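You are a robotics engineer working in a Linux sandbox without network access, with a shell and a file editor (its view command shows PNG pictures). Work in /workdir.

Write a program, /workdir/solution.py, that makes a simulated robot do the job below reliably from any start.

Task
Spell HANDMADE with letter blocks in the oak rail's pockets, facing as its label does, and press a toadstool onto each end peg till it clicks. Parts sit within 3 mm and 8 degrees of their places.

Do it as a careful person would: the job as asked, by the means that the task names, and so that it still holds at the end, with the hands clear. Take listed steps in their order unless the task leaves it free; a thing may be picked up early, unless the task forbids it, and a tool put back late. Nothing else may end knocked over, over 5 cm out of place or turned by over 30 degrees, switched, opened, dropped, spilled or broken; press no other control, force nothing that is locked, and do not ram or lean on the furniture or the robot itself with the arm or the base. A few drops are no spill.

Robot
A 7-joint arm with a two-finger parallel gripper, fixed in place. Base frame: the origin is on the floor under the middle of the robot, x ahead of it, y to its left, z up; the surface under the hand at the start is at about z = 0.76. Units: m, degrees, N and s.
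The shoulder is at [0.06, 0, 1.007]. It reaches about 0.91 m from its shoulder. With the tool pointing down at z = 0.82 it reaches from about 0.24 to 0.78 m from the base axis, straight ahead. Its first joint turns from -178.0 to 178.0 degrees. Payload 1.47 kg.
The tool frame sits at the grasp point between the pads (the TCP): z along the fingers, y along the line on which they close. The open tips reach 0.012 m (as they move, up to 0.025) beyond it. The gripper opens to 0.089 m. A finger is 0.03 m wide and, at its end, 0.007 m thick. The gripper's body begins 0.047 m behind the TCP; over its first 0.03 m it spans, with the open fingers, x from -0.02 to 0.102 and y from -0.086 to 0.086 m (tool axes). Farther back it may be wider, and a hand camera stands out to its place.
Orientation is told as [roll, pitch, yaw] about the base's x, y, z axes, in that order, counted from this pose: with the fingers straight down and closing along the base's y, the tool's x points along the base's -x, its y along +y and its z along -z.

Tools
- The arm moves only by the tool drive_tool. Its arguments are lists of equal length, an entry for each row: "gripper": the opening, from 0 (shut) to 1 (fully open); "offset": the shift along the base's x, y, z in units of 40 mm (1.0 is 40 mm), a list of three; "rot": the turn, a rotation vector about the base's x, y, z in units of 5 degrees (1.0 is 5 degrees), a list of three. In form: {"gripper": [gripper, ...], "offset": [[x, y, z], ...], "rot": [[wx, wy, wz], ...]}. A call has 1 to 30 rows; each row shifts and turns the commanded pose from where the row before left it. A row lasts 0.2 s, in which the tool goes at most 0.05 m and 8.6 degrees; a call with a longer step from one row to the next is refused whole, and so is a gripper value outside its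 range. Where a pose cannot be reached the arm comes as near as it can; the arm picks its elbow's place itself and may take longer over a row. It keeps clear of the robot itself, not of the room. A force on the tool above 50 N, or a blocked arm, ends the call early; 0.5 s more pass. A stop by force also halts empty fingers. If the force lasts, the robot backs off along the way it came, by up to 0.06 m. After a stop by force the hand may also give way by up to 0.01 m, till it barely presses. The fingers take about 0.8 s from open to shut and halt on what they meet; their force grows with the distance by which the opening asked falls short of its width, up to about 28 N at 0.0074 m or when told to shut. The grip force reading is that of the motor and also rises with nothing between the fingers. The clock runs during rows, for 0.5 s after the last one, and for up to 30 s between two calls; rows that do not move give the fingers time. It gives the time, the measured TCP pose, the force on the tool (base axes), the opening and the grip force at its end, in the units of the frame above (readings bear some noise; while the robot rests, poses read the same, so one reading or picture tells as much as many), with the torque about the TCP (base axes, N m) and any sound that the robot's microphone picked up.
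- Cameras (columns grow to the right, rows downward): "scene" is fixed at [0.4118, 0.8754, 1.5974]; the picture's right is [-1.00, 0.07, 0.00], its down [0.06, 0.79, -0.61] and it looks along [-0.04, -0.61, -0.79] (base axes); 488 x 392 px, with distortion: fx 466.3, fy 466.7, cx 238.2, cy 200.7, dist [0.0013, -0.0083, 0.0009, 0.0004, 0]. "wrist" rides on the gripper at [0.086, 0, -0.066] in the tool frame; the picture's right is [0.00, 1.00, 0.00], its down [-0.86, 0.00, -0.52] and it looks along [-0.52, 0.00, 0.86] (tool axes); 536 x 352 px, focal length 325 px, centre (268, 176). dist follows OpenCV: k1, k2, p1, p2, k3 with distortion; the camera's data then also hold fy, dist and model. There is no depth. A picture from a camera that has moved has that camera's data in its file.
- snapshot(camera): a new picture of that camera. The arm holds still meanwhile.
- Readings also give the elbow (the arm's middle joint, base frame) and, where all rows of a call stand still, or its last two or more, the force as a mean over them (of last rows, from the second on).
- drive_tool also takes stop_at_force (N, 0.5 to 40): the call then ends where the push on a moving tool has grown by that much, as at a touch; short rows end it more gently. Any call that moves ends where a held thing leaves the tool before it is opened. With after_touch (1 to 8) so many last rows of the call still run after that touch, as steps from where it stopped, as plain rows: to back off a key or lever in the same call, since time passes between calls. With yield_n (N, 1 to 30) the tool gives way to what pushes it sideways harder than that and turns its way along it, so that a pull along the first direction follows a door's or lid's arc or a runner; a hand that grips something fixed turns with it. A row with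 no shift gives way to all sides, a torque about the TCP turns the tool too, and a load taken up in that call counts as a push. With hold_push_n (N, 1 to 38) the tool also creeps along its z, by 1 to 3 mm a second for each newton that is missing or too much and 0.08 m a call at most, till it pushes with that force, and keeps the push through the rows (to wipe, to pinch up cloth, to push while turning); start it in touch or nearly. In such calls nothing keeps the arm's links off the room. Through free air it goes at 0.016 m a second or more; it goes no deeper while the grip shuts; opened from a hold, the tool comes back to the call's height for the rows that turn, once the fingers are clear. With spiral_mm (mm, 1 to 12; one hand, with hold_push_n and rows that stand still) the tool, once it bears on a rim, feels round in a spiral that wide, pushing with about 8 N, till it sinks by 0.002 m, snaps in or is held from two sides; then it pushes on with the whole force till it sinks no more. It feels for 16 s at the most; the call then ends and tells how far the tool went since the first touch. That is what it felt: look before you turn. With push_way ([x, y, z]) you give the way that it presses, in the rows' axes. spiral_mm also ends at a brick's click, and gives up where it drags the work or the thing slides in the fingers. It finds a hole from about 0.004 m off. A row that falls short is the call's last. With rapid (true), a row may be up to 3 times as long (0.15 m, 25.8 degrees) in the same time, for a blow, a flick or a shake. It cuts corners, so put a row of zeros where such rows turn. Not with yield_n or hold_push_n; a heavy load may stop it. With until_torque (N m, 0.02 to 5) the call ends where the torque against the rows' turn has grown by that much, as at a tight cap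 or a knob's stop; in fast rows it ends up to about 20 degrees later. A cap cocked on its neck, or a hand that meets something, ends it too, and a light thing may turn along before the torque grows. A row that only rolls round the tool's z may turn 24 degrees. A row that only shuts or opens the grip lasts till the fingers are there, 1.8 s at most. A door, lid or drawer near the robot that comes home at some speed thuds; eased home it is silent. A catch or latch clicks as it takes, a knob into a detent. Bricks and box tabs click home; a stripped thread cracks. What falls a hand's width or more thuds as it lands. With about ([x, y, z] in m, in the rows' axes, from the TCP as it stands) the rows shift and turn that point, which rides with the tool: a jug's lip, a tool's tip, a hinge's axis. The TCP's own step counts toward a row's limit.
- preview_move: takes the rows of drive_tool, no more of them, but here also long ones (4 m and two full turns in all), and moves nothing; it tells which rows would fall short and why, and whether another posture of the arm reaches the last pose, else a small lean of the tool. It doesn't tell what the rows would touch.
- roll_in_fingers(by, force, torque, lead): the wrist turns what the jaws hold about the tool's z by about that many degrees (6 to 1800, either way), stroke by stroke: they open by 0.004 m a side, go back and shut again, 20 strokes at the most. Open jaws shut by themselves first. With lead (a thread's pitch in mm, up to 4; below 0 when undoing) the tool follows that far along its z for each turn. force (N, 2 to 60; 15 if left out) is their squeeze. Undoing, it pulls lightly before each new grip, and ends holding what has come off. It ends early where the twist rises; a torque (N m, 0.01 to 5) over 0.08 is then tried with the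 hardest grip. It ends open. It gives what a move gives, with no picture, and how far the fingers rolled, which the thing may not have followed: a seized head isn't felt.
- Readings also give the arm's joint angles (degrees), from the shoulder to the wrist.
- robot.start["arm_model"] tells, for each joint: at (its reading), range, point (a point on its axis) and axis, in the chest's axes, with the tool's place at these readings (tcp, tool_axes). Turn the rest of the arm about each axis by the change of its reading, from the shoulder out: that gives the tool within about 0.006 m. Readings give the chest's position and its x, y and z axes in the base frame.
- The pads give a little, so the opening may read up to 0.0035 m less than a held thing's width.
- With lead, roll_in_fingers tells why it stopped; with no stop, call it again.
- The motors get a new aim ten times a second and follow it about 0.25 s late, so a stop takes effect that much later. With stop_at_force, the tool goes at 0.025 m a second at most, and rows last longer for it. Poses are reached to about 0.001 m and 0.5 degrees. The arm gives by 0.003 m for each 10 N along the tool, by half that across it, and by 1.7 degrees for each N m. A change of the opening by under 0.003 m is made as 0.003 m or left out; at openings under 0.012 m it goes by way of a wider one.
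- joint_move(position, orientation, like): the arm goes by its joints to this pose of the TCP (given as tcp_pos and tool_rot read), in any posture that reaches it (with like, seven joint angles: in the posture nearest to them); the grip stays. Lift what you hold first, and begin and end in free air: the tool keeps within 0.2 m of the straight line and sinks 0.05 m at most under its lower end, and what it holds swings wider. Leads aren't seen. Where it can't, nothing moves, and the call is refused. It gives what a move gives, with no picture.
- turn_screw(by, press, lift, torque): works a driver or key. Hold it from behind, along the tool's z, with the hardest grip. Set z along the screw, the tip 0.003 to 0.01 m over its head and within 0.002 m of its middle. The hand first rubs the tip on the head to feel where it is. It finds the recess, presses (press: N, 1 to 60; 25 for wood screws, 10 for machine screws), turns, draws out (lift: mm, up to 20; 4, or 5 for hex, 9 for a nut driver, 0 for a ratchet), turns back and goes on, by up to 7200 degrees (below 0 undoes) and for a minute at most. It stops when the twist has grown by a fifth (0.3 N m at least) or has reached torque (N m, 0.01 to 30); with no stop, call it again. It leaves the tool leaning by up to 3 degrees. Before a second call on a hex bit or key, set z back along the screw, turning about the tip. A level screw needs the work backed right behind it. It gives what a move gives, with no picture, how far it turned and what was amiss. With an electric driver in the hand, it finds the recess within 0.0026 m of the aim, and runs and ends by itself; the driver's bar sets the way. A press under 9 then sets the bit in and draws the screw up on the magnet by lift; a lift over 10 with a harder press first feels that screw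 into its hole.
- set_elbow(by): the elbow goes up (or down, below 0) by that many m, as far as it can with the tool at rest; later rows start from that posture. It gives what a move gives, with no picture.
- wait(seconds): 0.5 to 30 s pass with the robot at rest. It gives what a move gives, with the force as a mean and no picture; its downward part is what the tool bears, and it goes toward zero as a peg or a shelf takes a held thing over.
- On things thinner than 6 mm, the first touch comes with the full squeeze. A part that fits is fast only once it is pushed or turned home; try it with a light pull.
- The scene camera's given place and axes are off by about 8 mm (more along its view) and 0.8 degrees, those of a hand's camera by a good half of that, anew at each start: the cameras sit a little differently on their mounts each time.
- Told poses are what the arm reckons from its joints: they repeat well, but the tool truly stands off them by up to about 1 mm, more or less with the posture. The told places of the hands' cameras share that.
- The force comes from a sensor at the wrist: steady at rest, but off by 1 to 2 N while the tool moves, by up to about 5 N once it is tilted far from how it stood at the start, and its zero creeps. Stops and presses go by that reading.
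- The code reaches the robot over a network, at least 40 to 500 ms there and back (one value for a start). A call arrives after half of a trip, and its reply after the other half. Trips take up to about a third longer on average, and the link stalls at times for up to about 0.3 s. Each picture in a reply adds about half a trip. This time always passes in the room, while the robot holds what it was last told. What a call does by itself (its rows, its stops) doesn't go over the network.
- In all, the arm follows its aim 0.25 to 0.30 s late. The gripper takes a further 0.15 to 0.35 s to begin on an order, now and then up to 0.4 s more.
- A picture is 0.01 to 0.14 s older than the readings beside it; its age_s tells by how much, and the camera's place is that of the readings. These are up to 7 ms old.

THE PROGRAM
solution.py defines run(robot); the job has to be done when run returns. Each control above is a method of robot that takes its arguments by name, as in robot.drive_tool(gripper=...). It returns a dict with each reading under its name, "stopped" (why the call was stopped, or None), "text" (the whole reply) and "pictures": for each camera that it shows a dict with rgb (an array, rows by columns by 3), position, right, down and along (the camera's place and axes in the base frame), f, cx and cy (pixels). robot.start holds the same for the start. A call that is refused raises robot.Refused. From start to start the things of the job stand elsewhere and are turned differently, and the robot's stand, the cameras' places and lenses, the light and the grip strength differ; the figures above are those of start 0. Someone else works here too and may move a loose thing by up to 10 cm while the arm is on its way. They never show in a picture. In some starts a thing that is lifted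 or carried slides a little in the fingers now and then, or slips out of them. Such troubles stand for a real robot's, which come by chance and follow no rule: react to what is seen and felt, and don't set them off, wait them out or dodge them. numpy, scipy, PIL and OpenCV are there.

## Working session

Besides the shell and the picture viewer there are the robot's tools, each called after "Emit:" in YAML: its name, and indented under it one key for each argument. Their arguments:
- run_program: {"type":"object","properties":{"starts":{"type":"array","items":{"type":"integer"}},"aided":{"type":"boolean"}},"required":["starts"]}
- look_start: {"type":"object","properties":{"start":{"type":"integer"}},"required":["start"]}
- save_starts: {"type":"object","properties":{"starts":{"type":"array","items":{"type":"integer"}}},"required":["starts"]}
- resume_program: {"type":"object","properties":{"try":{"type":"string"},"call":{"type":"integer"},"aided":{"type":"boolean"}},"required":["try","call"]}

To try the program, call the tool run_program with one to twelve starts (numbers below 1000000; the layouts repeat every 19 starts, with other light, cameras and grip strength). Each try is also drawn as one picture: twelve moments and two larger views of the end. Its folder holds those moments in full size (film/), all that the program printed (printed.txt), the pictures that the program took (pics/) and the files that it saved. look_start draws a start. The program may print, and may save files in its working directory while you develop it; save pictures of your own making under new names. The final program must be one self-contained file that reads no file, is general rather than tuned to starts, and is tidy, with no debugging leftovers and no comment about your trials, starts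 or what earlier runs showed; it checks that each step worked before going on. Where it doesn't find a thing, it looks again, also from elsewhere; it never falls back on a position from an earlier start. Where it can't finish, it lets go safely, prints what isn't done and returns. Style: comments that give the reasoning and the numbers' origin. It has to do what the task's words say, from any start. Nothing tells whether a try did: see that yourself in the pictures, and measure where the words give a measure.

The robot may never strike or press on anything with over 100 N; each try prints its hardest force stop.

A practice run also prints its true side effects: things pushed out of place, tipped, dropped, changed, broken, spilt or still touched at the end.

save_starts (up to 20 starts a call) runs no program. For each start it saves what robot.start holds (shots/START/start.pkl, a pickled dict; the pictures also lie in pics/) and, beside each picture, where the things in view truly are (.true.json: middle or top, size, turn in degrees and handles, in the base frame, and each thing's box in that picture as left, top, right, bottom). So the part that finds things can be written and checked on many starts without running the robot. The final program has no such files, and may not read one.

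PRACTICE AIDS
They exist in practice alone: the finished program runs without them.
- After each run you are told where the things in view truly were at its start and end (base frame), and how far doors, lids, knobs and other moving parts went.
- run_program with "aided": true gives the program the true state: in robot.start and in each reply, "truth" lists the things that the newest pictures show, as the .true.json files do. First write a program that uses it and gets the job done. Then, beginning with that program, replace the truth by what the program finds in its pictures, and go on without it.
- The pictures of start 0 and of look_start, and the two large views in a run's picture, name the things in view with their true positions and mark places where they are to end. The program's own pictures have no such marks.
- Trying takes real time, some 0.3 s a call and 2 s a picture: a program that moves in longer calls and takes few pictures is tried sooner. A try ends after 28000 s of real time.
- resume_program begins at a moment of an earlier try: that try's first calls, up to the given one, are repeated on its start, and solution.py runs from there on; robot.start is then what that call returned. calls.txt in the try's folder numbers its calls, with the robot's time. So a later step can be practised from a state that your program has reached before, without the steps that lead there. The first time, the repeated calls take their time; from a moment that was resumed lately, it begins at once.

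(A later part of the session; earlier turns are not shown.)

```bash
cd /workdir; cat src/f_scene.py
```

```text
# ---------------------------------------------------------------- what is known of the table

MAP_SPAN, MAP_CELL = 1.0, 0.005      # the map of bare cloth, about the robot's base
CLOSE = 0.26                         # from nearer than this a part is over 40 px tall


# share, visible: of the rail's own edge points; worth: all points that agree, less twice those that don't.
RailFit = collections.namedtuple("RailFit", "frame share visible worth")


class Part:
    def __init__(self, kind, frame):
        self.kind, self.frame = kind, frame
        self.slot = None             # its index in SLOTS while it sits there
        self.distance = np.inf       # of the camera that last measured it
        self.readings = np.zeros((len(FLIPS), len(FACES), 2))
        self.seen_in = None          # the last view that bore it out
        self.clicked = False

    def read(self, view, others):
        """Add what a picture shows of the letters, and turn the frame the way that they speak for."""
        if self.kind != TOADSTOOL:
            self.readings += read_letters(view, self.kind, self.frame, others)
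            best = int(letter_evidence(self.readings).argmax())
            # Two flips in a row make the one whose index is the XOR of theirs.
            self.frame, self.readings = self.frame @ FLIPS[best], self.readings[best ^ np.arange(len(FLIPS))]

    @property
    def facing_known(self):
        evidence = letter_evidence(self.readings)
        return self.kind == TOADSTOOL or (evidence[0] > 0.15 and evidence[0] - evidence[1:].max() > 0.3)


class Scene:
    """The rail and the parts, kept up to date by every picture of the wrist camera."""

    def __init__(self, arm):
        self.arm = arm
        self.mount = np.eye(4)
        self.table = TABLE_Z
        self.rail = None
        self.rail_lost = False
        self.parts = []
        self.strays = []             # (kind, place) of parts that have gone missing and not been looked for yet
        self.failed_grasps = []      # tool poses, since the last grasp that worked
        self.held = None             # the part in the fingers
        self.in_hand = None          # and its pose in the tool's frame
        self.cloth = np.zeros((2 * round(MAP_SPAN / MAP_CELL) + 1,) * 2, bool)

    def seated(self, slot):
        return next((part for part in self.parts if part.slot == slot), None)

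    def loose(self, kind):
        return [part for part in self.parts if part.kind == kind and part.slot is None]

    def lacks(self, kind):
        return sum(part.kind == kind for part in self.parts) < max(1, sum(wanted == kind for wanted, _ in SLOTS))

    def lose(self, part):
        self.parts.remove(part)
        self.strays.append((part.kind, part.frame[:3, 3]))

    def let_go(self):
        """The held part has left the fingers, and has to be looked for."""
        self.held.frame = self.arm.tool @ self.in_hand
        self.lose(self.held)
        self.held = None

    def solids(self, *without):
        return [solid for part in self.parts if part not in without for solid in solids(part.kind, part.frame)]

    def obstacles(self, *without):
        return [rail_box(self.rail)] + self.solids(*without)

    def on_cloth(self, points):
        cells = np.round((np.clip(points[..., :2], -MAP_SPAN, MAP_SPAN) + MAP_SPAN) / MAP_CELL).astype(int)
        return self.cloth[cells[..., 1], cells[..., 0]]

    def picture(self):
        picture = self.arm.robot.snapshot(camera="wrist")["pictures"]["wrist"]
        if self.held:
            self.held.frame = self.arm.tool @ self.in_hand
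        return View(picture, self.mount, finger_boxes(self.arm.width, self.arm.tool))

    def look(self):
        view = self.picture()
        if self.held:
            self.follow_held(view)
        self.follow_rail(view)
        self.follow_parts(view)
        return view

    def move_rail(self, rail):
        for part in self.parts:
            if part.slot is not None:
                part.frame = rail @ inverse(self.rail) @ part.frame
        self.rail = rail

    def fit_rail(self, views, guess, reaches):
        """Refit the rail by its own edges and by those of the parts that sit in it."""
        seated = [(part, inverse(self.rail) @ part.frame) for part in self.parts if part.slot is not None]
        loose = self.solids(*(part for part, _ in seated))

        def measure(rail, reach):
            boxes = [solids(part.kind, rail @ place) for part, place in seated]
            edges = [rail_edges(view, rail, reach, sum(boxes, loose)) for view in views]
            for view, (k, (part, place)) in itertools.product(views, enumerate(seated)):
                others = sum(boxes[:k] + boxes[k + 1:], loose + [rail_box(rail)])
                edges += part_edges(view, part.kind, rail @ place, reach, others)
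            return edges

        guess = pose(guess[:3, :3], [*guess[:2, 3], self.table + RAIL[2]])
        rail, edges = fit(guess, measure, freedom((3, 3, 0.4), (0.01, 0.01, 0.7)), reaches)
        own = edges[:len(views)]
        return RailFit(pose(rot_z(heading(rail[:3, 0])), rail[:3, 3]), support(own)[0], sum(len(e.points) for e in own),
                       sum(3 * e.agreeing().sum() - 2 * len(e.points) for e in edges))

    def follow_rail(self, view):
        """The rail lies loose, and the arm's own error differs from pose to pose, so near views refit it."""
        rail, share, visible, _ = self.fit_rail([view], self.rail, (7, 5, 3, 2))
        near = box_distance(view.place, rail_box(self.rail)) < 0.2
        # A short piece of the rail tells its place just there, which is of use only with the hand over it.
        overhead = (abs(apply(inverse(self.rail), self.arm.tool[:3, 3])[:2]) < RAIL[:2] / 2 + 0.02).all()
        if visible > 40 and share < 0.4:
            self.rail_lost = True
        elif near and share > 0.65 and visible > (20 if overhead else 70):
            self.move_rail(rail)

    def fit_held(self, view, guess, shifts, turns):
        return fit_part([view], self.held.kind, guess, freedom(shifts, turns), (7, 5, 3, 2),
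                        self.obstacles(self.held), self.arm.tool[:3, :3])

    def take(self, part):
        """Note how the part sits in the fingers while it still stands where it was: its height is known."""
        self.held, self.in_hand = part, inverse(self.arm.tool) @ part.frame
        view = self.picture()
        # The closing jaws have centred and squared it.
        closing = self.in_hand[:3, abs(self.in_hand[1, :3]).argmax()]
        squared = np.eye(3) if part.kind == TOADSTOOL else levelling(closing, np.sign(closing[1]) * np.eye(3)[1])
        guess = self.arm.tool @ pose(squared @ self.in_hand[:3, :3], self.in_hand[:3, 3] * [1, 0, 1])
        part.frame, share, _ = self.fit_held(view, guess, (2.5, 1.5, 0.2), (0.2, 0.2, 0.3))
        self.in_hand = inverse(self.arm.tool) @ part.frame
        return share > GOOD_FIT or cover(view, part.kind, part.frame, self.obstacles(part))[1] > 0.35

    def follow_held(self, view):
        """Measure the held part anew: it may have slid or swung between the pads."""
        part, tool, covering = self.held, self.arm.tool, Covering([view], self.held.kind)
        axes, place = self.in_hand[:3, :3], self.in_hand[:3, 3]

        def merit(fitted):
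            """Agreeing edges, and a letter where it belongs: a swing hardly changes a block's outline.

            Most holds stay as they are, so a swing or a slide has to explain clearly more."""
            frame, share, count = fitted
            letter = 0 if part.kind == TOADSTOOL else letter_evidence(read_letters(view, part.kind, frame)).max()
            change = inverse(tool) @ frame
            swing, slide = norm(turn_of(change[:3, :3] @ axes.T)), abs(change[2, 3] - place[2])
            return share ** 3 * count * np.exp(3 * letter) / (1 + swing / 60 + 0.25 * ramp(slide, 0, 0.0015))

        def guess(slide):
            swung = [tool @ pose(rot_y(swing) @ axes, place + [0, 0, slide]) for swing in range(-24, 25, 4)]
            lettered = [frame for start in swung for frame in on_letter(view, part.kind, start)]
            across = (shifted(start, x * tool[:3, 0]) for start in swung[::2] for x in np.arange(-4, 5) * 0.003)
            return covering.best(lettered or list(across), 1)[0]

        kept, fits = self.fit_held(view, part.frame, (2, 1.5, 0.3), (0.1, 0.3, 0.1)), []
        # Where the fingers leave only one edge in view (some 40 points), many poses would fit it.
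        if kept[1] < 0.75 or kept[2] > 45:
            # The distance along the fingers is what a picture tells least well, so each one gets its own guess.
            starts = [part.frame, *map(guess, np.arange(-0.009, 0.0241, 0.003))]
            fits = [self.fit_held(view, start, (2, 1.5, 2), (0.2, 2, 0.3)) for start in starts]
        part.frame = max([kept] + [fitted for fitted in fits if fitted[1] > GOOD_FIT], key=merit)[0]
        self.in_hand = inverse(tool) @ part.frame

    def foot_height(self):
        """How far the held part's lowest point is over the rail's top."""
        return apply(self.arm.tool @ self.in_hand, hull_points(self.held.kind))[:, 2].min() - self.rail[2, 3]

    def foot_touches(self, height):
        """A touch tells the held part's distance from the camera better than a picture does."""
        frame = self.arm.tool @ self.in_hand
        sight = apply(frame, [0, 0, -BLOCK[2] / 2]) - apply(self.arm.tool, CAMERA)
        self.in_hand = inverse(self.arm.tool) @ shifted(frame, sight * (height - self.foot_height()) / sight[2])

    def follow_parts(self, view):
        for part in [p for p in self.parts if p is not self.held]:
            others = self.obstacles(part)
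            shown, painted = cover(view, part.kind, part.frame, others)
            distance = norm(part.frame[:3, 3] - view.place)
            if shown < 0.5 or distance > 0.45 or (part.slot is not None and self.rail_lost):
                continue
            frame, share, count = fit_part([view], part.kind, part.frame, ON_TABLE, (6, 4, 3, 2), others)
            if share > GOOD_FIT and count > 25:
                if part.slot is None and (distance < part.distance or (distance < CLOSE and shown > 0.9)):
                    part.frame, part.distance = frame, distance
                part.seen_in = view
                part.read(view, others)
            elif part.slot is not None:
                # Something unknown may lean over it; it is gone only if what lies behind it shows.
                if painted < 0.25 and sum(cover(view, part.kind, part.frame, others, paint)[1]
                                          for paint in ("wood", "cloth")) > 0.4:
                    self.lose(part)
            elif painted < 0.25 or (distance < CLOSE and shown > 0.9 and share < 0.45):
                self.lose(part)
        for kind, frame in standing_parts(view, self.table, self.obstacles()):
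            if all(norm((frame - part.frame)[:3, 3]) > 0.015 for part in self.parts):
                self.add(kind, frame, [view])
        bare = view.paint("cloth") * view.uncovered()
        ahead = view.flatten(bare, pose(place=UP * self.table), [MAP_SPAN] * 2, MAP_CELL) > 0.5
        # Far off the cloth is seen too flatly to be mapped.
        cells = np.arange(len(ahead)) * MAP_CELL - MAP_SPAN
        self.cloth |= ahead & (np.hypot(cells - view.place[0], cells[:, None] - view.place[1]) < 0.45)

    def identify(self, kind, views, place):
        """Add the part of this kind that the pictures show near a place, however it lies."""
        others = self.solids()
        patches = [min(paint_patches(view, kind, self.table, others), key=lambda p: norm(p - place), default=None)
                   for view in views]
        seen = [(view, patch) for view, patch in zip(views, patches) if patch is not None and norm(patch - place) < 0.06]
        if not seen:
            return
        frame, share = any_pose(views, kind, crossing(*zip(*seen)), others, self.rail)
        flat = resting(kind, levelled(frame[:3, :3]), frame[:3, 3], self.table)
        if norm((flat - frame)[:3, 3]) < 0.003 and turn_between(flat, frame) < 7:
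            frame, share, _ = fit_part(views, kind, flat, ON_TABLE, (5, 4, 3, 2), self.obstacles())
        painted = max(cover(view, kind, frame, self.obstacles())[1] for view in views)
        if share > GOOD_FIT and painted > (0.65 if kind == TOADSTOOL else 0.45):
            self.add(kind, frame, views)

    def add(self, kind, frame, views):
        part = Part(kind, frame)
        for view in views:
            part.distance = min(part.distance, norm(frame[:3, 3] - view.place))
            part.read(view, self.obstacles())
        # It may be in its place already; a toadstool that hasn't clicked stands up to 3 mm higher.
        for slot, (wanted, seat) in enumerate(SLOTS):
            off = inverse(self.rail @ seat) @ part.frame
            if wanted == kind and not self.seated(slot) and norm(off[:3, 3]) < 0.004 and off[2, 2] > 0.995:
                part.slot = slot
        self.parts.append(part)
```

```bash
cd /workdir; cat src/a_head.py src/a2_models.py src/a3_paints.py src/b_arm.py
```

```text
import collections
import contextlib
import functools
import itertools

import cv2
import numpy as np
from scipy.spatial.transform import Rotation

# ---------------------------------------------------------------- geometry helpers

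UP = np.array([0.0, 0.0, 1.0])
DOWN = np.diag([-1.0, 1.0, -1.0])   # tool axes at roll = pitch = yaw = 0


def turn(vector):
    """Rotation matrix of a rotation vector given in degrees."""
    return cv2.Rodrigues(np.radians(np.asarray(vector, float)))[0]


def turn_of(matrix):
    return Rotation.from_matrix(matrix).as_rotvec(degrees=True)


def rot_x(angle):
    return turn([angle, 0, 0])


def rot_y(angle):
    return turn([0, angle, 0])


def rot_z(angle):
    return turn([0, 0, angle])


def pose(axes=np.eye(3), place=(0, 0, 0)):
    matrix = np.eye(4)
    matrix[:3, :3], matrix[:3, 3] = axes, place
    return matrix


def inverse(frame):
    return pose(frame[:3, :3].T, -frame[:3, :3].T @ frame[:3, 3])


def apply(frame, points):
    return np.asarray(points, float) @ frame[:3, :3].T + frame[:3, 3]


def shifted(frame, by):
    return pose(frame[:3, :3], frame[:3, 3] + by)


def norm(vector):
    return float(np.linalg.norm(vector))


def unit(vectors):
    return vectors / np.maximum(np.linalg.norm(vectors, axis=-1, keepdims=True), 1e-12)


def heading(vector):
    return float(np.degrees(np.arctan2(vector[1], vector[0])))


def angle_between(a, b):
    return float(np.degrees(np.arccos(np.clip(unit(a) @ unit(b), -1, 1))))


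def turn_between(a, b):
    """Degrees by which one frame is turned against another."""
    return norm(turn_of(a[:3, :3].T @ b[:3, :3]))


def levelling(axis, goal):
    """The shortest turn that takes one direction into another."""
    return turn(unit(np.cross(axis, goal)) * angle_between(axis, goal))


# ---------------------------------------------------------------- the things of the job
# Sizes are in metres and are the parts' own, measured from close-up pictures.

WORD = "HANDMADE"
TOADSTOOL = "toadstool"
TABLE_Z = 0.76                               # from the task; the survey refines it

# Rail frame: middle of its top face, x in reading direction, the label on the -y side.
RAIL = np.array([0.46, 0.07, 0.04])
POCKET = np.array([0.0356, 0.0236, 0.012])
POCKET_X = (np.arange(8) - 3.5) * 0.044
PEG_X, PEG_HEIGHT = (-0.203, 0.203), 0.011

# Block frame: its middle, z up, the front letter on the -y face. Edges are eased by about 1 mm.
BLOCK = np.array([0.034, 0.022, 0.05])
CORNERS = np.array(list(itertools.product((-1, 1), repeat=3)))
BLOCK_HULL = np.concatenate([CORNERS * (BLOCK / 2 - 0.0009 * (1 - axis)) for axis in np.eye(3)])

# Toadstool frame: half way up its axis. The cap is a short drum, from its rim up to its dome.
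CAP_RADIUS, FOOT_RADIUS, NECK_RADIUS, TOADSTOOL_HEIGHT = 0.019, 0.0113, 0.0096, 0.047
RIM_Z, DOME_Z, TOP_Z = 0.001, 0.0062, 0.0232

# The ten places as (kind, pose in the rail's frame), in the order of the task.
SLOTS = [(letter, pose(place=[x, 0, BLOCK[2] / 2 - POCKET[2]])) for letter, x in zip(WORD, POCKET_X)]
SLOTS += [(TOADSTOOL, pose(place=[x, 0, TOADSTOOL_HEIGHT / 2])) for x in PEG_X]


def lathe(profile, count=32):
    angles = np.linspace(0, 2 * np.pi, count, endpoint=False)
    return np.array([[r * np.cos(a), r * np.sin(a), z] for r, z in profile for a in angles])


CAP_PROFILE = [(CAP_RADIUS, RIM_Z)] + [(CAP_RADIUS * np.cos(a), DOME_Z + (TOP_Z - DOME_Z) * np.sin(a))
                                       for a in np.radians([0, 12, 24, 36, 48, 60, 72, 86])]
CAP_HULL = lathe(CAP_PROFILE)
STEM_HULL = lathe([(FOOT_RADIUS - 0.0008, -TOADSTOOL_HEIGHT / 2), (FOOT_RADIUS, 0.0008 - TOADSTOOL_HEIGHT / 2),
                   (NECK_RADIUS, RIM_Z)])


def block_skin():
    """Points spread over the painted surface, and for each its outward normal times its area."""
    cells = (np.arange(6) + 0.5) / 6 - 0.5
    spots = list(itertools.product(range(3), (-1, 1), cells, cells))
    return (np.array([np.roll([side / 2, u, v], axis) * BLOCK for axis, side, u, v in spots]),
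            np.array([np.roll([side, 0, 0], axis) * BLOCK.prod() / BLOCK[axis] / 36 for axis, side, _, _ in spots]))


def lathe_skin(profile):
    rings = lathe(profile, 20).reshape(-1, 20, 3)
    a, b = rings[:-1], rings[1:]
    c, d = np.roll(a, -1, axis=1), np.roll(b, -1, axis=1)
    return ((a + b + c + d) / 4).reshape(-1, 3), (np.cross(d - a, b - c) / 2).reshape(-1, 3)


SKINS = collections.defaultdict(block_skin, {
    TOADSTOOL: lathe_skin([(NECK_RADIUS, RIM_Z)] + CAP_PROFILE),
    "stem": lathe_skin([(0, -TOADSTOOL_HEIGHT / 2), *zip(np.linspace(FOOT_RADIUS, NECK_RADIUS, 5),
                                                         np.linspace(-TOADSTOOL_HEIGHT / 2, RIM_Z, 5))])})


def box(low, high, frame=np.eye(4)):
    """A solid as (frame at its middle, half sizes)."""
    low, high = np.minimum(low, high), np.maximum(low, high)
    return frame @ pose(place=(low + high) / 2), (high - low) / 2


def rail_box(rail):
    return box([-RAIL[0] / 2, -RAIL[1] / 2, -RAIL[2]], [RAIL[0] / 2, RAIL[1] / 2, 0], rail)


def solids(kind, frame):
    if kind != TOADSTOOL:
        return [(frame, BLOCK / 2)]
    # Three turned boxes come near enough to the round cap.
    side, top = 0.8 * CAP_RADIUS, TOADSTOOL_HEIGHT / 2
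    cap = [box([-side, -side, RIM_Z], [side, side, top - 0.003], frame @ pose(rot_z(a))) for a in (0, 30, 60)]
    return cap + [box([-0.009, -0.009, -top], [0.009, 0.009, top], frame)]


def hull_points(kind):
    """The points that a part can rest on. On its head, a toadstool rests 4 mm short of its dome's top."""
    if kind != TOADSTOOL:
        return BLOCK_HULL
    return np.minimum(np.concatenate([CAP_HULL, STEM_HULL]), [1, 1, TOP_Z - 0.004])


def fingertip(opening):
    """How far the tips stand beyond the TCP: they swing on 55 mm links (25 mm shut, 12 mm open)."""
    return 0.0255 - 0.055 + np.sqrt(0.055 ** 2 - (opening / 2 - 0.009) ** 2)


# Tip, shank, knuckle and link of a finger as (thickness, from, to behind the tip).
FINGER = ((0.007, 0, 0.018), (0.0125, 0.018, 0.040), (0.021, 0.040, 0.055), (0.04, 0.055, 0.09))
# The same with its steps filled in, since an edge that passes close by would catch on them.
PADDED_FINGER = ((0.008, 0, 0.007), (0.0125, 0.007, 0.022), (0.017, 0.022, 0.036), (0.021, 0.036, 0.055),
                 (0.04, 0.055, 0.09))


def finger_boxes(opening, tool=np.eye(4), shape=FINGER):
    tip = fingertip(opening)
    return [box([-0.015, side * opening / 2, tip - far], [0.015, side * (opening / 2 + thick), tip - near], tool)
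            for side in (-1, 1) for thick, near, far in shape]


# Paints as (hue from, to, softness), (saturation for 0, for 1), (value for 0, for 1). The spans reach
# from the lit top faces to the side faces, which the cloth tints yellow. Paint only proposes a block:
# its letter has to be read too. F and W aren't in the word, but they stand in the hand's way.
PAINTS = {
    "H": ((-2, 17, 6), (0.45, 0.58), (0.06, 0.12)),
    "A": ((195, 230, 15), (0.15, 0.28), (0.05, 0.10)),
    "N": ((72, 130, 12), (0.2, 0.3), (0.05, 0.10)),
    "D": ((21, 28, 3), (0.56, 0.66), (0.10, 0.18)),
    "M": ((262, 325, 20), (0.18, 0.28), (0.05, 0.10)),
    "E": ((-35, 7, 8), (0.10, 0.2), (0.15, 0.25)),
    "F": ((150, 186, 10), (0.2, 0.32), (0.05, 0.10)),
    "W": ((0, 360, 1), (0.8, 0.7), (0.36, 0.26)),
    TOADSTOOL: ((-4, 14, 6), (0.35, 0.48), (0.08, 0.15)),
    "stem": ((20, 60, 15), (0.56, 0.46), (0.15, 0.25)),
    "wood": ((20, 36, 5), (0.12, 0.25), (0.05, 0.12)),
    "cloth": ((42, 62, 3), (0.40, 0.50), (0.1, 0.2)),
}

# Middle lines of the letters' strokes in mm, as printed 15 mm tall on a block's top.
STROKES = {
    "H": [[(-4.7, -8), (-4.7, 8)], [(4.7, -8), (4.7, 8)], [(-4.7, 0.3), (4.7, 0.3)]],
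    "A": [[(-5.9, -8), (-0.3, 7.5), (0.3, 7.5), (5.9, -8)], [(-3.5, -2.7), (3.5, -2.7)]],
    "N": [[(-4.8, -8), (-4.8, 7.5), (-4.2, 7.5), (4.2, -7.5), (4.8, -7.5), (4.8, 8)]],
    "D": [[(-4.6, -6.3), (-4.6, 6.3), (0.5, 6.3), (3.8, 4.8), (5.4, 1.5), (5.4, -1.5), (3.8, -4.8), (0.5, -6.3),
           (-4.6, -6.3)]],
    "M": [[(-6.2, -8), (-6.2, 7.5), (-4.8, 7.5), (0, -7), (4.8, 7.5), (6.2, 7.5), (6.2, -8)]],
    "E": [[(4.6, 6.3), (-4.2, 6.3), (-4.2, -6.3), (4.8, -6.3)], [(-4.2, 0.2), (4.0, 0.2)]],
    "F": [[(4.2, 6.3), (-3.9, 6.3), (-3.9, -8)], [(-3.9, -0.3), (3.8, -0.3)]],
    "W": [[(-8.6, 8), (-4.4, -7.5), (0, 7.2), (4.4, -7.5), (8.6, 8)]],
}
GLYPH_CELL, GLYPH_HALF = 0.00075, 12      # a letter's drawing has 25 x 25 cells


def draw_glyph(strokes):
    fine = 8 * 0.001 / GLYPH_CELL          # pixels per mm: drawn eight times finer, then shrunk
    side = (2 * GLYPH_HALF + 1) * 8
    canvas = np.zeros((side, side), np.uint8)
    lines = [np.round(np.array(line) * fine + side / 2).astype(np.int32) for line in strokes]
    cv2.polylines(canvas, lines, False, 255, int(2.8 * fine))
    canvas[abs(np.arange(side) - side / 2) > 7.5 * fine] = 0
    small = cv2.resize(canvas.astype(np.float32) / 255, None, fx=1 / 8, fy=1 / 8, interpolation=cv2.INTER_AREA)
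    return cv2.GaussianBlur(small, (0, 0), 1.0)


GLYPHS = {letter: draw_glyph(strokes) for letter, strokes in STROKES.items()}
# The lettered faces as (plane, size of the letter against the one on top).
FACES = ((pose(place=[0, 0, BLOCK[2] / 2]), 1.0), (pose(rot_x(90), [0, -BLOCK[1] / 2, 0.0045]), 1.57))
# A block's outline is the same after each of these turns; only its letters tell them apart.
FLIPS = [pose(axes) for axes in (np.eye(3), rot_z(180), rot_x(180), rot_y(180))]


# ---------------------------------------------------------------- the arm

FULL_OPENING = 0.089
CAMERA = np.array([0.086, 0, -0.066])   # its place on the tool; it looks 31.2 degrees off the fingers
ROW_SHIFT, ROW_TURN = 0.045, 8.0   # a little under the limits of a row (0.05 m, 8.6 degrees)


class Trouble(Exception):
    """A step didn't work out; the part is looked for and tried again."""


class Stuck(Trouble):
    """Trying again at once wouldn't help; it may once other parts are out of the way."""


class FellShort(Trouble):
    """The arm couldn't follow its rows."""


class Arm:
    """Moves the tool, and knows where it can go."""

    def __init__(self, robot):
        self.robot = robot
        self.reply = robot.start
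        self.opening = FULL_OPENING
        self.clicks = 0
        # Link lengths from the arm's own model: points 1, 3, 5 are shoulder, elbow and wrist.
        model = robot.start["arm_model"]
        points, last_axis = np.array(model["point"]), np.array(model["axis"][6])
        self.shoulder = points[1] + robot.start["chest position"]
        self.stretch = norm(points[3] - points[1]) + norm(points[5] - points[3])
        hand = np.array(model["tcp"]) - points[5]
        self.hand_length = abs(hand @ last_axis)
        self.hand_offset = norm(np.cross(hand, last_axis))

    @property
    def tool(self):
        axes = Rotation.from_euler("xyz", self.reply["tool_rot"], degrees=True).as_matrix()
        return pose(axes @ DOWN, self.reply["tcp_pos"])

    @property
    def width(self):
        return self.reply["gripper_width"]

    @property
    def push(self):
        return norm(self.reply["wrist_force"])

    def polar(self, frame):
        """A pose as radius, bearing, height, lean (2) and twist about the shoulder's axis.

        The last joint has its stops where the twist is 0 or -360, so paths that are
        straight in these numbers neither cross the stops nor cut in toward the base."""
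        offset = frame[:3, 3] - self.shoulder
        bearing = heading(offset)
        axes = rot_z(-bearing) @ frame[:3, :3]
        lean = levelling(-UP, axes[:, 2])
        twist = heading((lean.T @ axes @ DOWN)[:, 0]) % 360 - 360
        return np.array([norm(offset[:2]), bearing, frame[2, 3], *turn_of(lean)[:2], twist])

    def from_polar(self, numbers):
        radius, bearing, height, lean_x, lean_y, twist = numbers
        place = self.shoulder * [1, 1, 0] + rot_z(bearing) @ [radius, 0, height]
        return pose(rot_z(bearing) @ turn([lean_x, lean_y, 0]) @ rot_z(twist) @ DOWN, place)

    def slack(self, frame):
        """Distance from the shoulder to the wrist, and how much of the stretch that leaves."""
        along = frame[:3, 2]
        flange = frame[:3, 3] - self.hand_length * along - self.shoulder
        axial = flange @ along
        span = np.hypot(axial, norm(flange - axial * along) - self.hand_offset)
        return span, self.stretch - span

    def reaches(self, frame, spare=0.008):
        span, left = self.slack(frame)
        radius, _, _, _, _, twist = self.polar(frame)
        return left > spare and span > 0.19 and radius > 0.2 and -338 < twist < -22

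    def rows(self, here, frames, step, spin_step=ROW_TURN):
        """Rows that lead from one pose through the others."""
        offsets, turns = [], []
        for goal in frames:
            a, b = self.polar(here), self.polar(goal)
            count = max(1, int(norm(goal[:3, 3] - here[:3, 3]) / step))
            while True:
                way = [here] + [self.from_polar(a + (b - a) * k / count) for k in range(1, count)] + [goal]
                shifts = [q[:3, 3] - p[:3, 3] for p, q in zip(way, way[1:])]
                spins = [turn_of(q[:3, :3] @ p[:3, :3].T) for p, q in zip(way, way[1:])]
                if max(map(norm, shifts)) <= step and max(map(norm, spins)) <= spin_step:
                    break
                count += 1
            offsets += [(shift / 0.04).tolist() for shift in shifts]
            turns += [(spin / 5).tolist() for spin in spins]
            here = goal
        return offsets, turns

    def drive(self, offsets, turns, **options):
        grip = [float(np.clip(self.opening / FULL_OPENING, 0, 1))] * len(offsets)
        self.reply = self.robot.drive_tool(gripper=grip, offset=offsets, rot=turns, **options)
        self.clicks += "snap" in self.reply["text"] or "click" in self.reply["text"]
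        if "out of reach" in self.reply["text"] or "robot's body" in str(self.reply["stopped"]):
            raise FellShort("the arm couldn't go all the way")
        return self.reply["stopped"]

    def go(self, *frames, opening=None, step=ROW_SHIFT, **options):
        """Move through the poses and come to rest; returns None, or why the move ended early.

        Rows count from the pose that was read, so a move also makes up for the last one's error."""
        if opening is not None:
            self.opening = opening
        offsets, turns = (rows + [[0, 0, 0]] for rows in self.rows(self.tool, frames, step))
        for first in range(0, len(offsets), 30):
            stopped = self.drive(offsets[first:first + 30], turns[first:first + 30], **options)
            if stopped:
                return stopped
        return None

    def nudge(self, by):
        """Shift the commanded pose; against something firm, that changes the push instead of the place."""
        self.drive([(by / 4 / 0.04).tolist()] * 4, [[0, 0, 0]] * 4)

    def grip(self, opening):
        self.opening = opening
        self.drive([[0, 0, 0]], [[0, 0, 0]])

    def straighten(self):
        """Take the posture that `polar` and `slack` reckon with: elbow up, last joint half way between its stops."""
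        bearing = self.polar(self.tool)[1]
        goal = self.from_polar([0.42, bearing, TABLE_Z + 0.32, 0, 0, -180])
        angles = Rotation.from_matrix(goal[:3, :3] @ DOWN).as_euler("xyz", degrees=True)
        self.reply = self.robot.joint_move(position=goal[:3, 3].tolist(), orientation=angles.tolist(),
                                           like=[float(bearing), -11, 0, 110, 0, 81, 0])

    def could_go(self, *frames):
        """Asks the robot, which also knows its joints' stops and its own body."""
        offsets, turns = self.rows(self.tool, frames, 0.15, 25.0)
        if len(offsets) > 30:
            return False
        try:
            reply = self.robot.preview_move(gripper=[1.0] * len(offsets), offset=offsets, rot=turns)
        except self.robot.Refused:
            return False
        return "row" not in str(reply.get("would fall short"))


def camera_aim(target, bearing, pitch, distance):
    """Tool pose that puts the target in the middle of the wrist picture.

    The camera looks toward `bearing`, `pitch` degrees off straight down."""
    axes = rot_z(bearing) @ DOWN @ rot_y(31.2 - pitch)
    sight = axes @ [-0.518, 0, 0.855]
    return pose(axes, np.asarray(target) - distance * sight - axes @ CAMERA)
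```

```bash
cd /workdir; cat src/c_view.py src/d_rail.py
```

```text
# ---------------------------------------------------------------- pictures

CLOTH = np.array([1.165, 1.0, 0.47])   # the cloth's colour over its green; serves as white balance


def ramp(values, zero, one):
    return np.clip((values - zero) / (one - zero), 0, 1)


def box_distance(points, solid):
    """Signed distance of points from a box, negative inside."""
    frame, half = solid
    gap = np.abs((points - frame[:3, 3]) @ frame[:3, :3]) - half
    return np.linalg.norm(np.maximum(gap, 0), axis=-1) + np.minimum(gap.max(axis=-1), 0)


class View:
    """One picture with its camera's pose, and the fingers that stand in it."""

    def __init__(self, picture, mount=np.eye(4), fingers=()):
        u, _, vt = np.linalg.svd(np.array([picture[key] for key in ("right", "down", "along")]).T)
        self.told = pose(u @ vt, picture["position"])
        self.frame = self.told @ mount
        self.fingers = list(fingers)
        self.focal = picture["f"]
        self.matrix = np.array([[self.focal, 0, picture["cx"]],
                                [0, picture.get("fy", self.focal), picture["cy"]], [0, 0, 1]])
        rgb = np.asarray(picture["rgb"], np.float32) / 255
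        if picture.get("dist") is not None:
            rgb = cv2.undistort(rgb, self.matrix, np.asarray(picture["dist"], float))
        self.size = np.array(rgb.shape[1::-1])
        # The lens blurs in linear light, so only there does an edge's steepest point stay put.
        self.light = cv2.GaussianBlur(rgb ** 2.2, (0, 0), 0.7)
        self.rgb = cv2.GaussianBlur(rgb, (0, 0), 0.6)
        hue, saturation, value = cv2.split(cv2.cvtColor(self.rgb, cv2.COLOR_RGB2HSV))
        cloth = (abs(hue - 50) < 14) & (saturation > 0.4) & (value > 0.25) & (value < 0.97)
        if cloth.sum() > 2000:
            seen = np.median(self.rgb[cloth], axis=0)
            self.rgb *= np.clip(CLOTH * seen[1] / seen, 0.85, 1.15).astype(np.float32)
        self.hsv = cv2.cvtColor(self.rgb, cv2.COLOR_RGB2HSV)
        # White ink on any of the paints stands out in the weakest colour channel.
        self.ink = np.log(self.rgb.min(axis=2) + 0.06)
        self.masks = {}

    @property
    def place(self):
        return self.frame[:3, 3]

    def project(self, points):
        rays = ((points - self.place) @ self.frame[:3, :3]) @ self.matrix.T
        return rays[..., :2] / np.maximum(rays[..., 2:], 1e-3)

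    def rays(self, pixels):
        pixels = np.asarray(pixels, float)
        flat = np.concatenate([pixels, np.ones_like(pixels[..., :1])], axis=-1)
        return unit(flat @ np.linalg.inv(self.matrix).T @ self.frame[:3, :3].T)

    def on_level(self, pixels, height):
        rays = self.rays(pixels)
        return self.place + rays * (height - self.place[2]) / np.minimum(rays[..., 2:], -0.05)

    @staticmethod
    def sample(image, pixels):
        flat = np.clip(pixels, -10, 2000).astype(np.float32).reshape(-1, pixels.shape[-2], 2)
        values = cv2.remap(image, flat, None, cv2.INTER_LINEAR, borderMode=cv2.BORDER_REPLICATE)
        return values.reshape(pixels.shape[:-1] + image.shape[2:])

    def shows(self, points, others=(), border=3.0, margin=0.0012):
        """Which points lie in the picture and are not hidden by a finger or one of the other boxes."""
        pixels = self.project(points)
        shown = ((pixels > border) & (pixels < self.size - 1 - border)).all(axis=-1)
        shown &= (points - self.place) @ self.frame[:3, 2] > 0.03
        for frame, half in self.fingers + list(others):
            start = (self.place - frame[:3, 3]) @ frame[:3, :3]
            way = (points - self.place) @ frame[:3, :3] + 1e-12
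            low, high = (-half - margin - start) / way, (half + margin - start) / way
            enter, leave = np.minimum(low, high).max(axis=-1), np.maximum(low, high).min(axis=-1)
            shown &= ~((enter < leave) & (enter < 1) & (leave > 0))
        return shown

    def uncovered(self, others=(), margin=0.002):
        """The pixels that neither a finger nor one of the other boxes takes up."""
        mask = np.ones(self.size[::-1], np.float32)
        for frame, half in self.fingers + list(others):
            corners = apply(frame, CORNERS * (half + margin))
            if ((corners - self.place) @ self.frame[:3, 2]).min() > 0.005:
                cv2.fillConvexPoly(mask, cv2.convexHull(self.project(corners).astype(np.int32)), 0)
        return mask

    def flatten(self, image, plane, span, cell):
        """The image laid onto the xy plane of a frame, over +-span; columns run along x, rows along y."""
        count = np.round(np.asarray(span) / cell).astype(int)
        local = inverse(self.frame) @ plane @ pose(place=[*(-count * cell), 0])
        warp = self.matrix @ np.column_stack([local[:3, 0] * cell, local[:3, 1] * cell, local[:3, 3]])
        return cv2.warpPerspective(image, warp, tuple(2 * count + 1), flags=cv2.INTER_LINEAR | cv2.WARP_INVERSE_MAP)

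    def paint(self, name):
        """How much each pixel looks like one of the PAINTS, from 0 to 1."""
        if name not in self.masks:
            (hue_from, hue_to, soft), (pale, full), (dark, bright) = PAINTS[name]
            hue, saturation, value = cv2.split(self.hsv)
            off = abs((hue - (hue_from + hue_to) / 2 + 180) % 360 - 180) - (hue_to - hue_from) / 2
            self.masks[name] = (ramp(off, soft, 0) * ramp(saturation, pale, full)
                                * ramp(value, dark, bright)).astype(np.float32)
        return self.masks[name]


class Edges:
    """Where a picture shows the edges of a model.

    Each model point comes with the outward normal of the plane through its edge and the
    camera. `offsets` is how many pixels further out the edge was seen, and `gradients` how
    many pixels the point goes outward per metre that it moves."""

    def __init__(self, view, points, normals, reach, inside=None, darker=None):
        self.points = points
        self.painted = inside is not None
        across = (normals @ view.frame[:3, :3])[:, :2]
        depth = (points - view.place) @ view.frame[:3, 2]
        self.gradients = normals * (view.focal / depth / np.linalg.norm(across, axis=1))[:, None]
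        self.offsets, self.found = np.zeros(len(points)), np.zeros(len(points), bool)
        if not len(points):
            return
        steps = np.arange(-reach - 2, reach + 2.01, 0.5)
        pixels = view.project(points)[:, None] + steps[:, None] * unit(across)[:, None]
        colours = view.sample(view.rgb, pixels)
        change = colours[:, 5:-3] - colours[:, 3:-5]
        strength = np.linalg.norm(change, axis=2)
        if darker is not None:
            strength[darker] *= change[darker].sum(axis=2) > 0
        appeal = np.sqrt(strength) * np.exp(-0.3 * (steps[4:-4] / reach) ** 2)
        if inside is not None:
            paint = view.sample(inside, pixels)
            appeal *= (0.2 + paint[:, :-8]) * (1.3 - paint[:, 8:])
        rows, best = np.arange(len(points)), appeal.argmax(axis=1)
        # Within a pixel of that choice, the steepest point in linear light is the edge.
        light = view.sample(view.light, pixels)
        level = np.sqrt(light[rows, best + 2] + light[rows, best + 6] + 0.01)
        slope = np.linalg.norm((light[:, 2:] - light[:, :-2]) / level[:, None], axis=2)
        near = best[:, None] + np.arange(1, 6)
        peak = near[rows, slope[rows[:, None], near].argmax(axis=1)]
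        before, at, after = (slope[rows, peak + k] for k in (-1, 0, 1))
        bend = np.minimum(before - 2 * at + after, -1e-9)
        self.offsets = steps[peak + 1] + 0.5 * np.clip(0.5 * (before - after) / bend, -1, 1)
        self.found = (strength[rows, best] > 0.018) & (at >= before) & (at >= after)

    def by_motion(self, centre, axes):
        """Pixels per shift (m) and turn (radians) of the model about a centre, in the given axes."""
        return np.hstack([self.gradients @ axes, np.cross(self.points - centre, self.gradients) @ axes])

    def agreeing(self, within=1.0):
        return self.found & (abs(self.offsets) < within)


def solve(rows, offsets, state, sigma, tolerance):
    """The step that best explains the offsets, with outliers weighed down and a prior on state + step.

    An edge point counts as good to 0.5 px: neighbours share their errors."""
    step = np.zeros(len(state))
    for scale in (3, 2, 1, 1):
        weights = 4 / (1 + ((offsets - rows @ step) / (scale * tolerance)) ** 2)
        scaled = rows * sigma
        normal = scaled.T @ (scaled * weights[:, None]) + np.eye(len(state))
        step = sigma * np.linalg.solve(normal, scaled.T @ (weights * offsets) - state / sigma)
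    return step


def moved(frame, step, axes):
    return pose(turn(np.degrees(axes @ step[3:])) @ frame[:3, :3], frame[:3, 3] + axes @ step[:3])


def freedom(shifts, turns):
    """How far a fit may go from its first guess: millimetres and degrees."""
    return np.r_[np.array(shifts) / 1000, np.radians(turns)]


def fit(frame, measure, sigma, reaches, axes=np.eye(3)):
    """Move a frame until its model's edges lie on those seen; also gives the edges of the result.

    Shade on eased edges makes a painted outline look up to a pixel too narrow or too wide all
    round. That is solved for as a seventh unknown, lest it be taken for a change of distance."""
    state = np.zeros(7)
    for reach in reaches:
        edges = measure(frame, reach)
        rows = np.concatenate([np.c_[e.by_motion(frame[:3, 3], axes), np.full(len(e.points), e.painted)][e.found]
                               for e in edges])
        offsets = np.concatenate([e.offsets[e.found] for e in edges]) - rows[:, 6] * state[6]
        step = solve(rows, offsets, state, np.r_[sigma, 0.3], max(0.4, reach / 5))
        frame, state = moved(frame, step[:6], axes), state + step
    edges = measure(frame, 2)
    for e in edges:
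        e.offsets -= e.painted * np.clip(state[6], -0.6, 0.6)
    return frame, edges


def support(edges):
    """Share and number of the model's visible edge points that the pictures bear out."""
    agree = np.concatenate([e.agreeing() for e in edges])
    return agree.sum() / max(len(agree), 1), int(agree.sum())


# ---------------------------------------------------------------- seeing the rail

def rectangle(middle_x, size, spacing):
    """Points along a rectangle's sides with their outward normals."""
    rows = []
    for axis, side in itertools.product((0, 1), (-1, 1)):
        length = size[1 - axis] - 0.005
        for along in np.linspace(-length / 2, length / 2, max(3, int(length / spacing))):
            point, normal = np.array([middle_x, 0.0, 0.0]), np.zeros(3)
            point[axis] += side * size[axis] / 2
            point[1 - axis] += along
            normal[axis] = side
            rows.append(np.r_[point, normal])
    return np.array(rows)


POCKET_RIMS = np.concatenate([rectangle(x, POCKET, 0.004) for x in POCKET_X])
RAIL_RIMS = np.concatenate([POCKET_RIMS, rectangle(0, RAIL, 0.004)])


def rail_edges(view, rail, reach, others=()):
    points, outward = apply(rail, RAIL_RIMS[:, :3]), RAIL_RIMS[:, 3:] @ rail[:3, :3].T
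    normals = unit(np.cross(np.cross(UP, outward), points - view.place))
    normals *= np.sign((normals * outward).sum(axis=1))[:, None]
    shown = view.shows(points, others, border=reach + 2, margin=0.002)
    in_pocket = np.arange(len(points)) < len(POCKET_RIMS)
    return Edges(view, points[shown], normals[shown], reach, darker=in_pocket[shown])


def match_rail(view, guess, span, yaws, cell, others=(), margin=0.002):
    """Slide a drawing of the rail over the picture laid flat at the rail's height.

    Pockets count by their dark insides, the outline by any change of colour, the top by
    being wooden. Returns (score, frame); a whole rail in plain view scores about 1.2."""
    half = np.round((RAIL[:2] / 2 + 0.008) / cell).astype(int)
    x, y = np.meshgrid(*(np.arange(-n, n + 1) * cell for n in half))
    pocket_x = abs(x[..., None] - POCKET_X).min(axis=2)
    pockets = ramp(pocket_x - POCKET[0] / 2, cell, -cell) * ramp(abs(y) - POCKET[1] / 2, cell, -cell)
    top = ramp(abs(x) - RAIL[0] / 2, cell, -cell) * ramp(abs(y) - RAIL[1] / 2, cell, -cell)
    drawings = [-np.gradient(pockets, axis=1), -np.gradient(pockets, axis=0),
                abs(np.gradient(top, axis=1)), abs(np.gradient(top, axis=0)), top - pockets]
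    drawings = [(weight * d / abs(d).sum()).astype(np.float32)
                for weight, d in zip((0.5, 0.4, 0.25, 0.4, 0.6), drawings)]
    # Where the picture could show a part of the drawing and doesn't, that counts against the place.
    drawings.append(-0.3 * sum(abs(d) for d in drawings))
    layers = np.dstack([np.log(view.rgb + 0.05), view.paint("wood")])
    valid = view.uncovered(others, margin)
    best = (-np.inf, guess)
    for yaw in yaws:
        plane, extent = guess @ pose(rot_z(yaw)), half * cell + span
        flat = view.flatten(layers, plane, extent, cell)
        seen = cv2.erode(view.flatten(valid, plane, extent, cell), np.ones((5, 5))) > 0.99
        slopes = [cv2.Sobel(flat[..., :3], -1, *order) / 8 for order in ((1, 0), (0, 1))]
        features = [np.clip(s.mean(axis=2) / 0.1, -1, 1) for s in slopes]
        features += [np.clip(np.linalg.norm(s, axis=2) / 0.15, 0, 1) for s in slopes]
        features += [flat[..., 3], np.float32(1)]
        score = sum(cv2.matchTemplate(f * seen, d, cv2.TM_CCORR) for f, d in zip(features, drawings))
        _, peak, _, at = cv2.minMaxLoc(score)
        if peak > best[0]:
            shift = (np.array(at) - (np.array(score.shape[::-1]) - 1) / 2) * cell
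            best = (peak, plane @ pose(place=[*shift, 0]))
    return best


def search_rail(view, level):
    """The best place for the rail anywhere in a picture."""
    middle = view.on_level(view.size / 2, level)
    _, rail = match_rail(view, pose(place=middle), 0.5, np.arange(-90, 90, 3.0), 0.004)
    return match_rail(view, rail, 0.05, np.arange(-3, 3.1, 0.75), 0.002)


def count_pockets(views, rail):
    """One view of a part of the rail can be off by whole pockets; all views together settle it."""
    places = [rail @ pose(place=[k * (POCKET_X[1] - POCKET_X[0]), 0, 0]) for k in range(-3, 4)]
    return max(places, key=lambda p: sum(match_rail(v, p, 0.018, [0], 0.003, margin=0.007)[0] for v in views))


def sight_rail(view, rail):
    """The rail's frame and edges as one view alone has them.

    A camera that sits nearer or farther than told changes the picture's scale, and the drawing
    may then match half a pocket off. So three heights are tried."""
    starts = [match_rail(view, shifted(rail, UP * height), 0.02, (-1.5, 0, 1.5), 0.0015, margin=0.007)[1]
              for height in (-0.012, 0, 0.012)]
    fits = [fit(start, lambda frame, reach: [rail_edges(view, frame, reach)], freedom((8, 8, 8), (0.7, 0.7, 1.5)),
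                (8, 6, 4, 3, 2)) for start in starts + [rail]]
    return max(fits, key=lambda fitted: support(fitted[1])[0] ** 2 * support(fitted[1])[1])


def calibrate(views, rail):
    """Find the rail's pose and the wrist camera's true mount together, from views on all sides.

    The mount's priors are the task's (5 mm, more along its view, and 0.6 degrees). Each view also
    gets a small error of its own, since the arm stands up to 1 mm off the pose that it tells.
    Also returns how many views agree with the result."""
    used, sightings = [], []
    for view in views:
        seen, edges = sight_rail(view, rail)
        share, count = support(edges)
        if share > 0.6 and count > 70:
            used.append(view)
            sightings.append((edges[0], seen))
    mount, slips = np.eye(4), [np.eye(4) for _ in used]
    sigma = np.r_[freedom((50, 50, 1.0), (0.1, 0.1, 5)), freedom((5, 5, 9), (0.6, 0.6, 0.6)),
                  np.tile(freedom((0.4, 0.4, 0.4), (0.05, 0.05, 0.05)), len(used))]
    state = np.zeros(len(sigma))
    for reach in (None, None, 3, 2, 2) if used else ():
        rows, offsets = [], []
        for k, view in enumerate(used):
            camera = view.told @ mount @ slips[k]
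            if reach:
                view.frame = camera
                edges = rail_edges(view, rail, reach)
                seen, gap = rail, 0.0
            else:
                # At first the edges are those of the view's own fit, which may lie many pixels off.
                edges, seen = sightings[k]
                expected = apply(view.frame @ inverse(camera) @ rail @ inverse(seen), edges.points)
                gap = (edges.gradients * (edges.points - expected)).sum(axis=1)
            block = np.zeros((len(edges.points), len(sigma)))
            block[:, :6] = edges.by_motion(seen[:3, 3], np.eye(3))
            block[:, 6:12] = block[:, 12 + 6 * k:18 + 6 * k] = -edges.by_motion(view.place, view.frame[:3, :3])
            good = edges.found if reach else edges.agreeing()
            rows.append(block[good])
            offsets.append((edges.offsets + gap)[good])
        step = solve(np.concatenate(rows), np.concatenate(offsets), state, sigma, 0.4 if reach else 3.0)
        state += step
        rail = moved(rail, step[:6], np.eye(3))
        mount, *slips = [f @ moved(np.eye(4), s, np.eye(3)) for f, s in zip([mount] + slips, step[6:].reshape(-1, 6))]
    for view in views:
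        view.frame = view.told @ mount
    agreeing = sum(support([rail_edges(view, rail, 2)])[0] > 0.7 for view in used)
    return pose(rot_z(heading(rail[:3, 0])), rail[:3, 3]), mount, agreeing


def label_contrast(views, rail, side):
    """How much paler than the bare wood beside it the middle of a long side looks, or None if unseen.

    The label covers +-0.1 m along the rail, from 9 to 33 mm under the top."""
    x, z = np.meshgrid(np.arange(-0.2, 0.2, 0.004), (-0.016, -0.021, -0.026))
    points = apply(rail, np.stack([x, np.full_like(x, side * RAIL[1] / 2), z], axis=-1))
    middle, beside = [], []
    for view in views:
        facing = unit(view.place - points) @ rail[:3, 1] * side > 0.2
        shown = view.shows(points) & facing
        saturation = view.sample(view.hsv, view.project(points))[..., 1]
        middle += list(saturation[shown & (abs(x) < 0.09)])
        beside += list(saturation[shown & (abs(x) > 0.11)])
    return np.median(beside) - np.median(middle) if min(len(middle), len(beside)) > 40 else None
```

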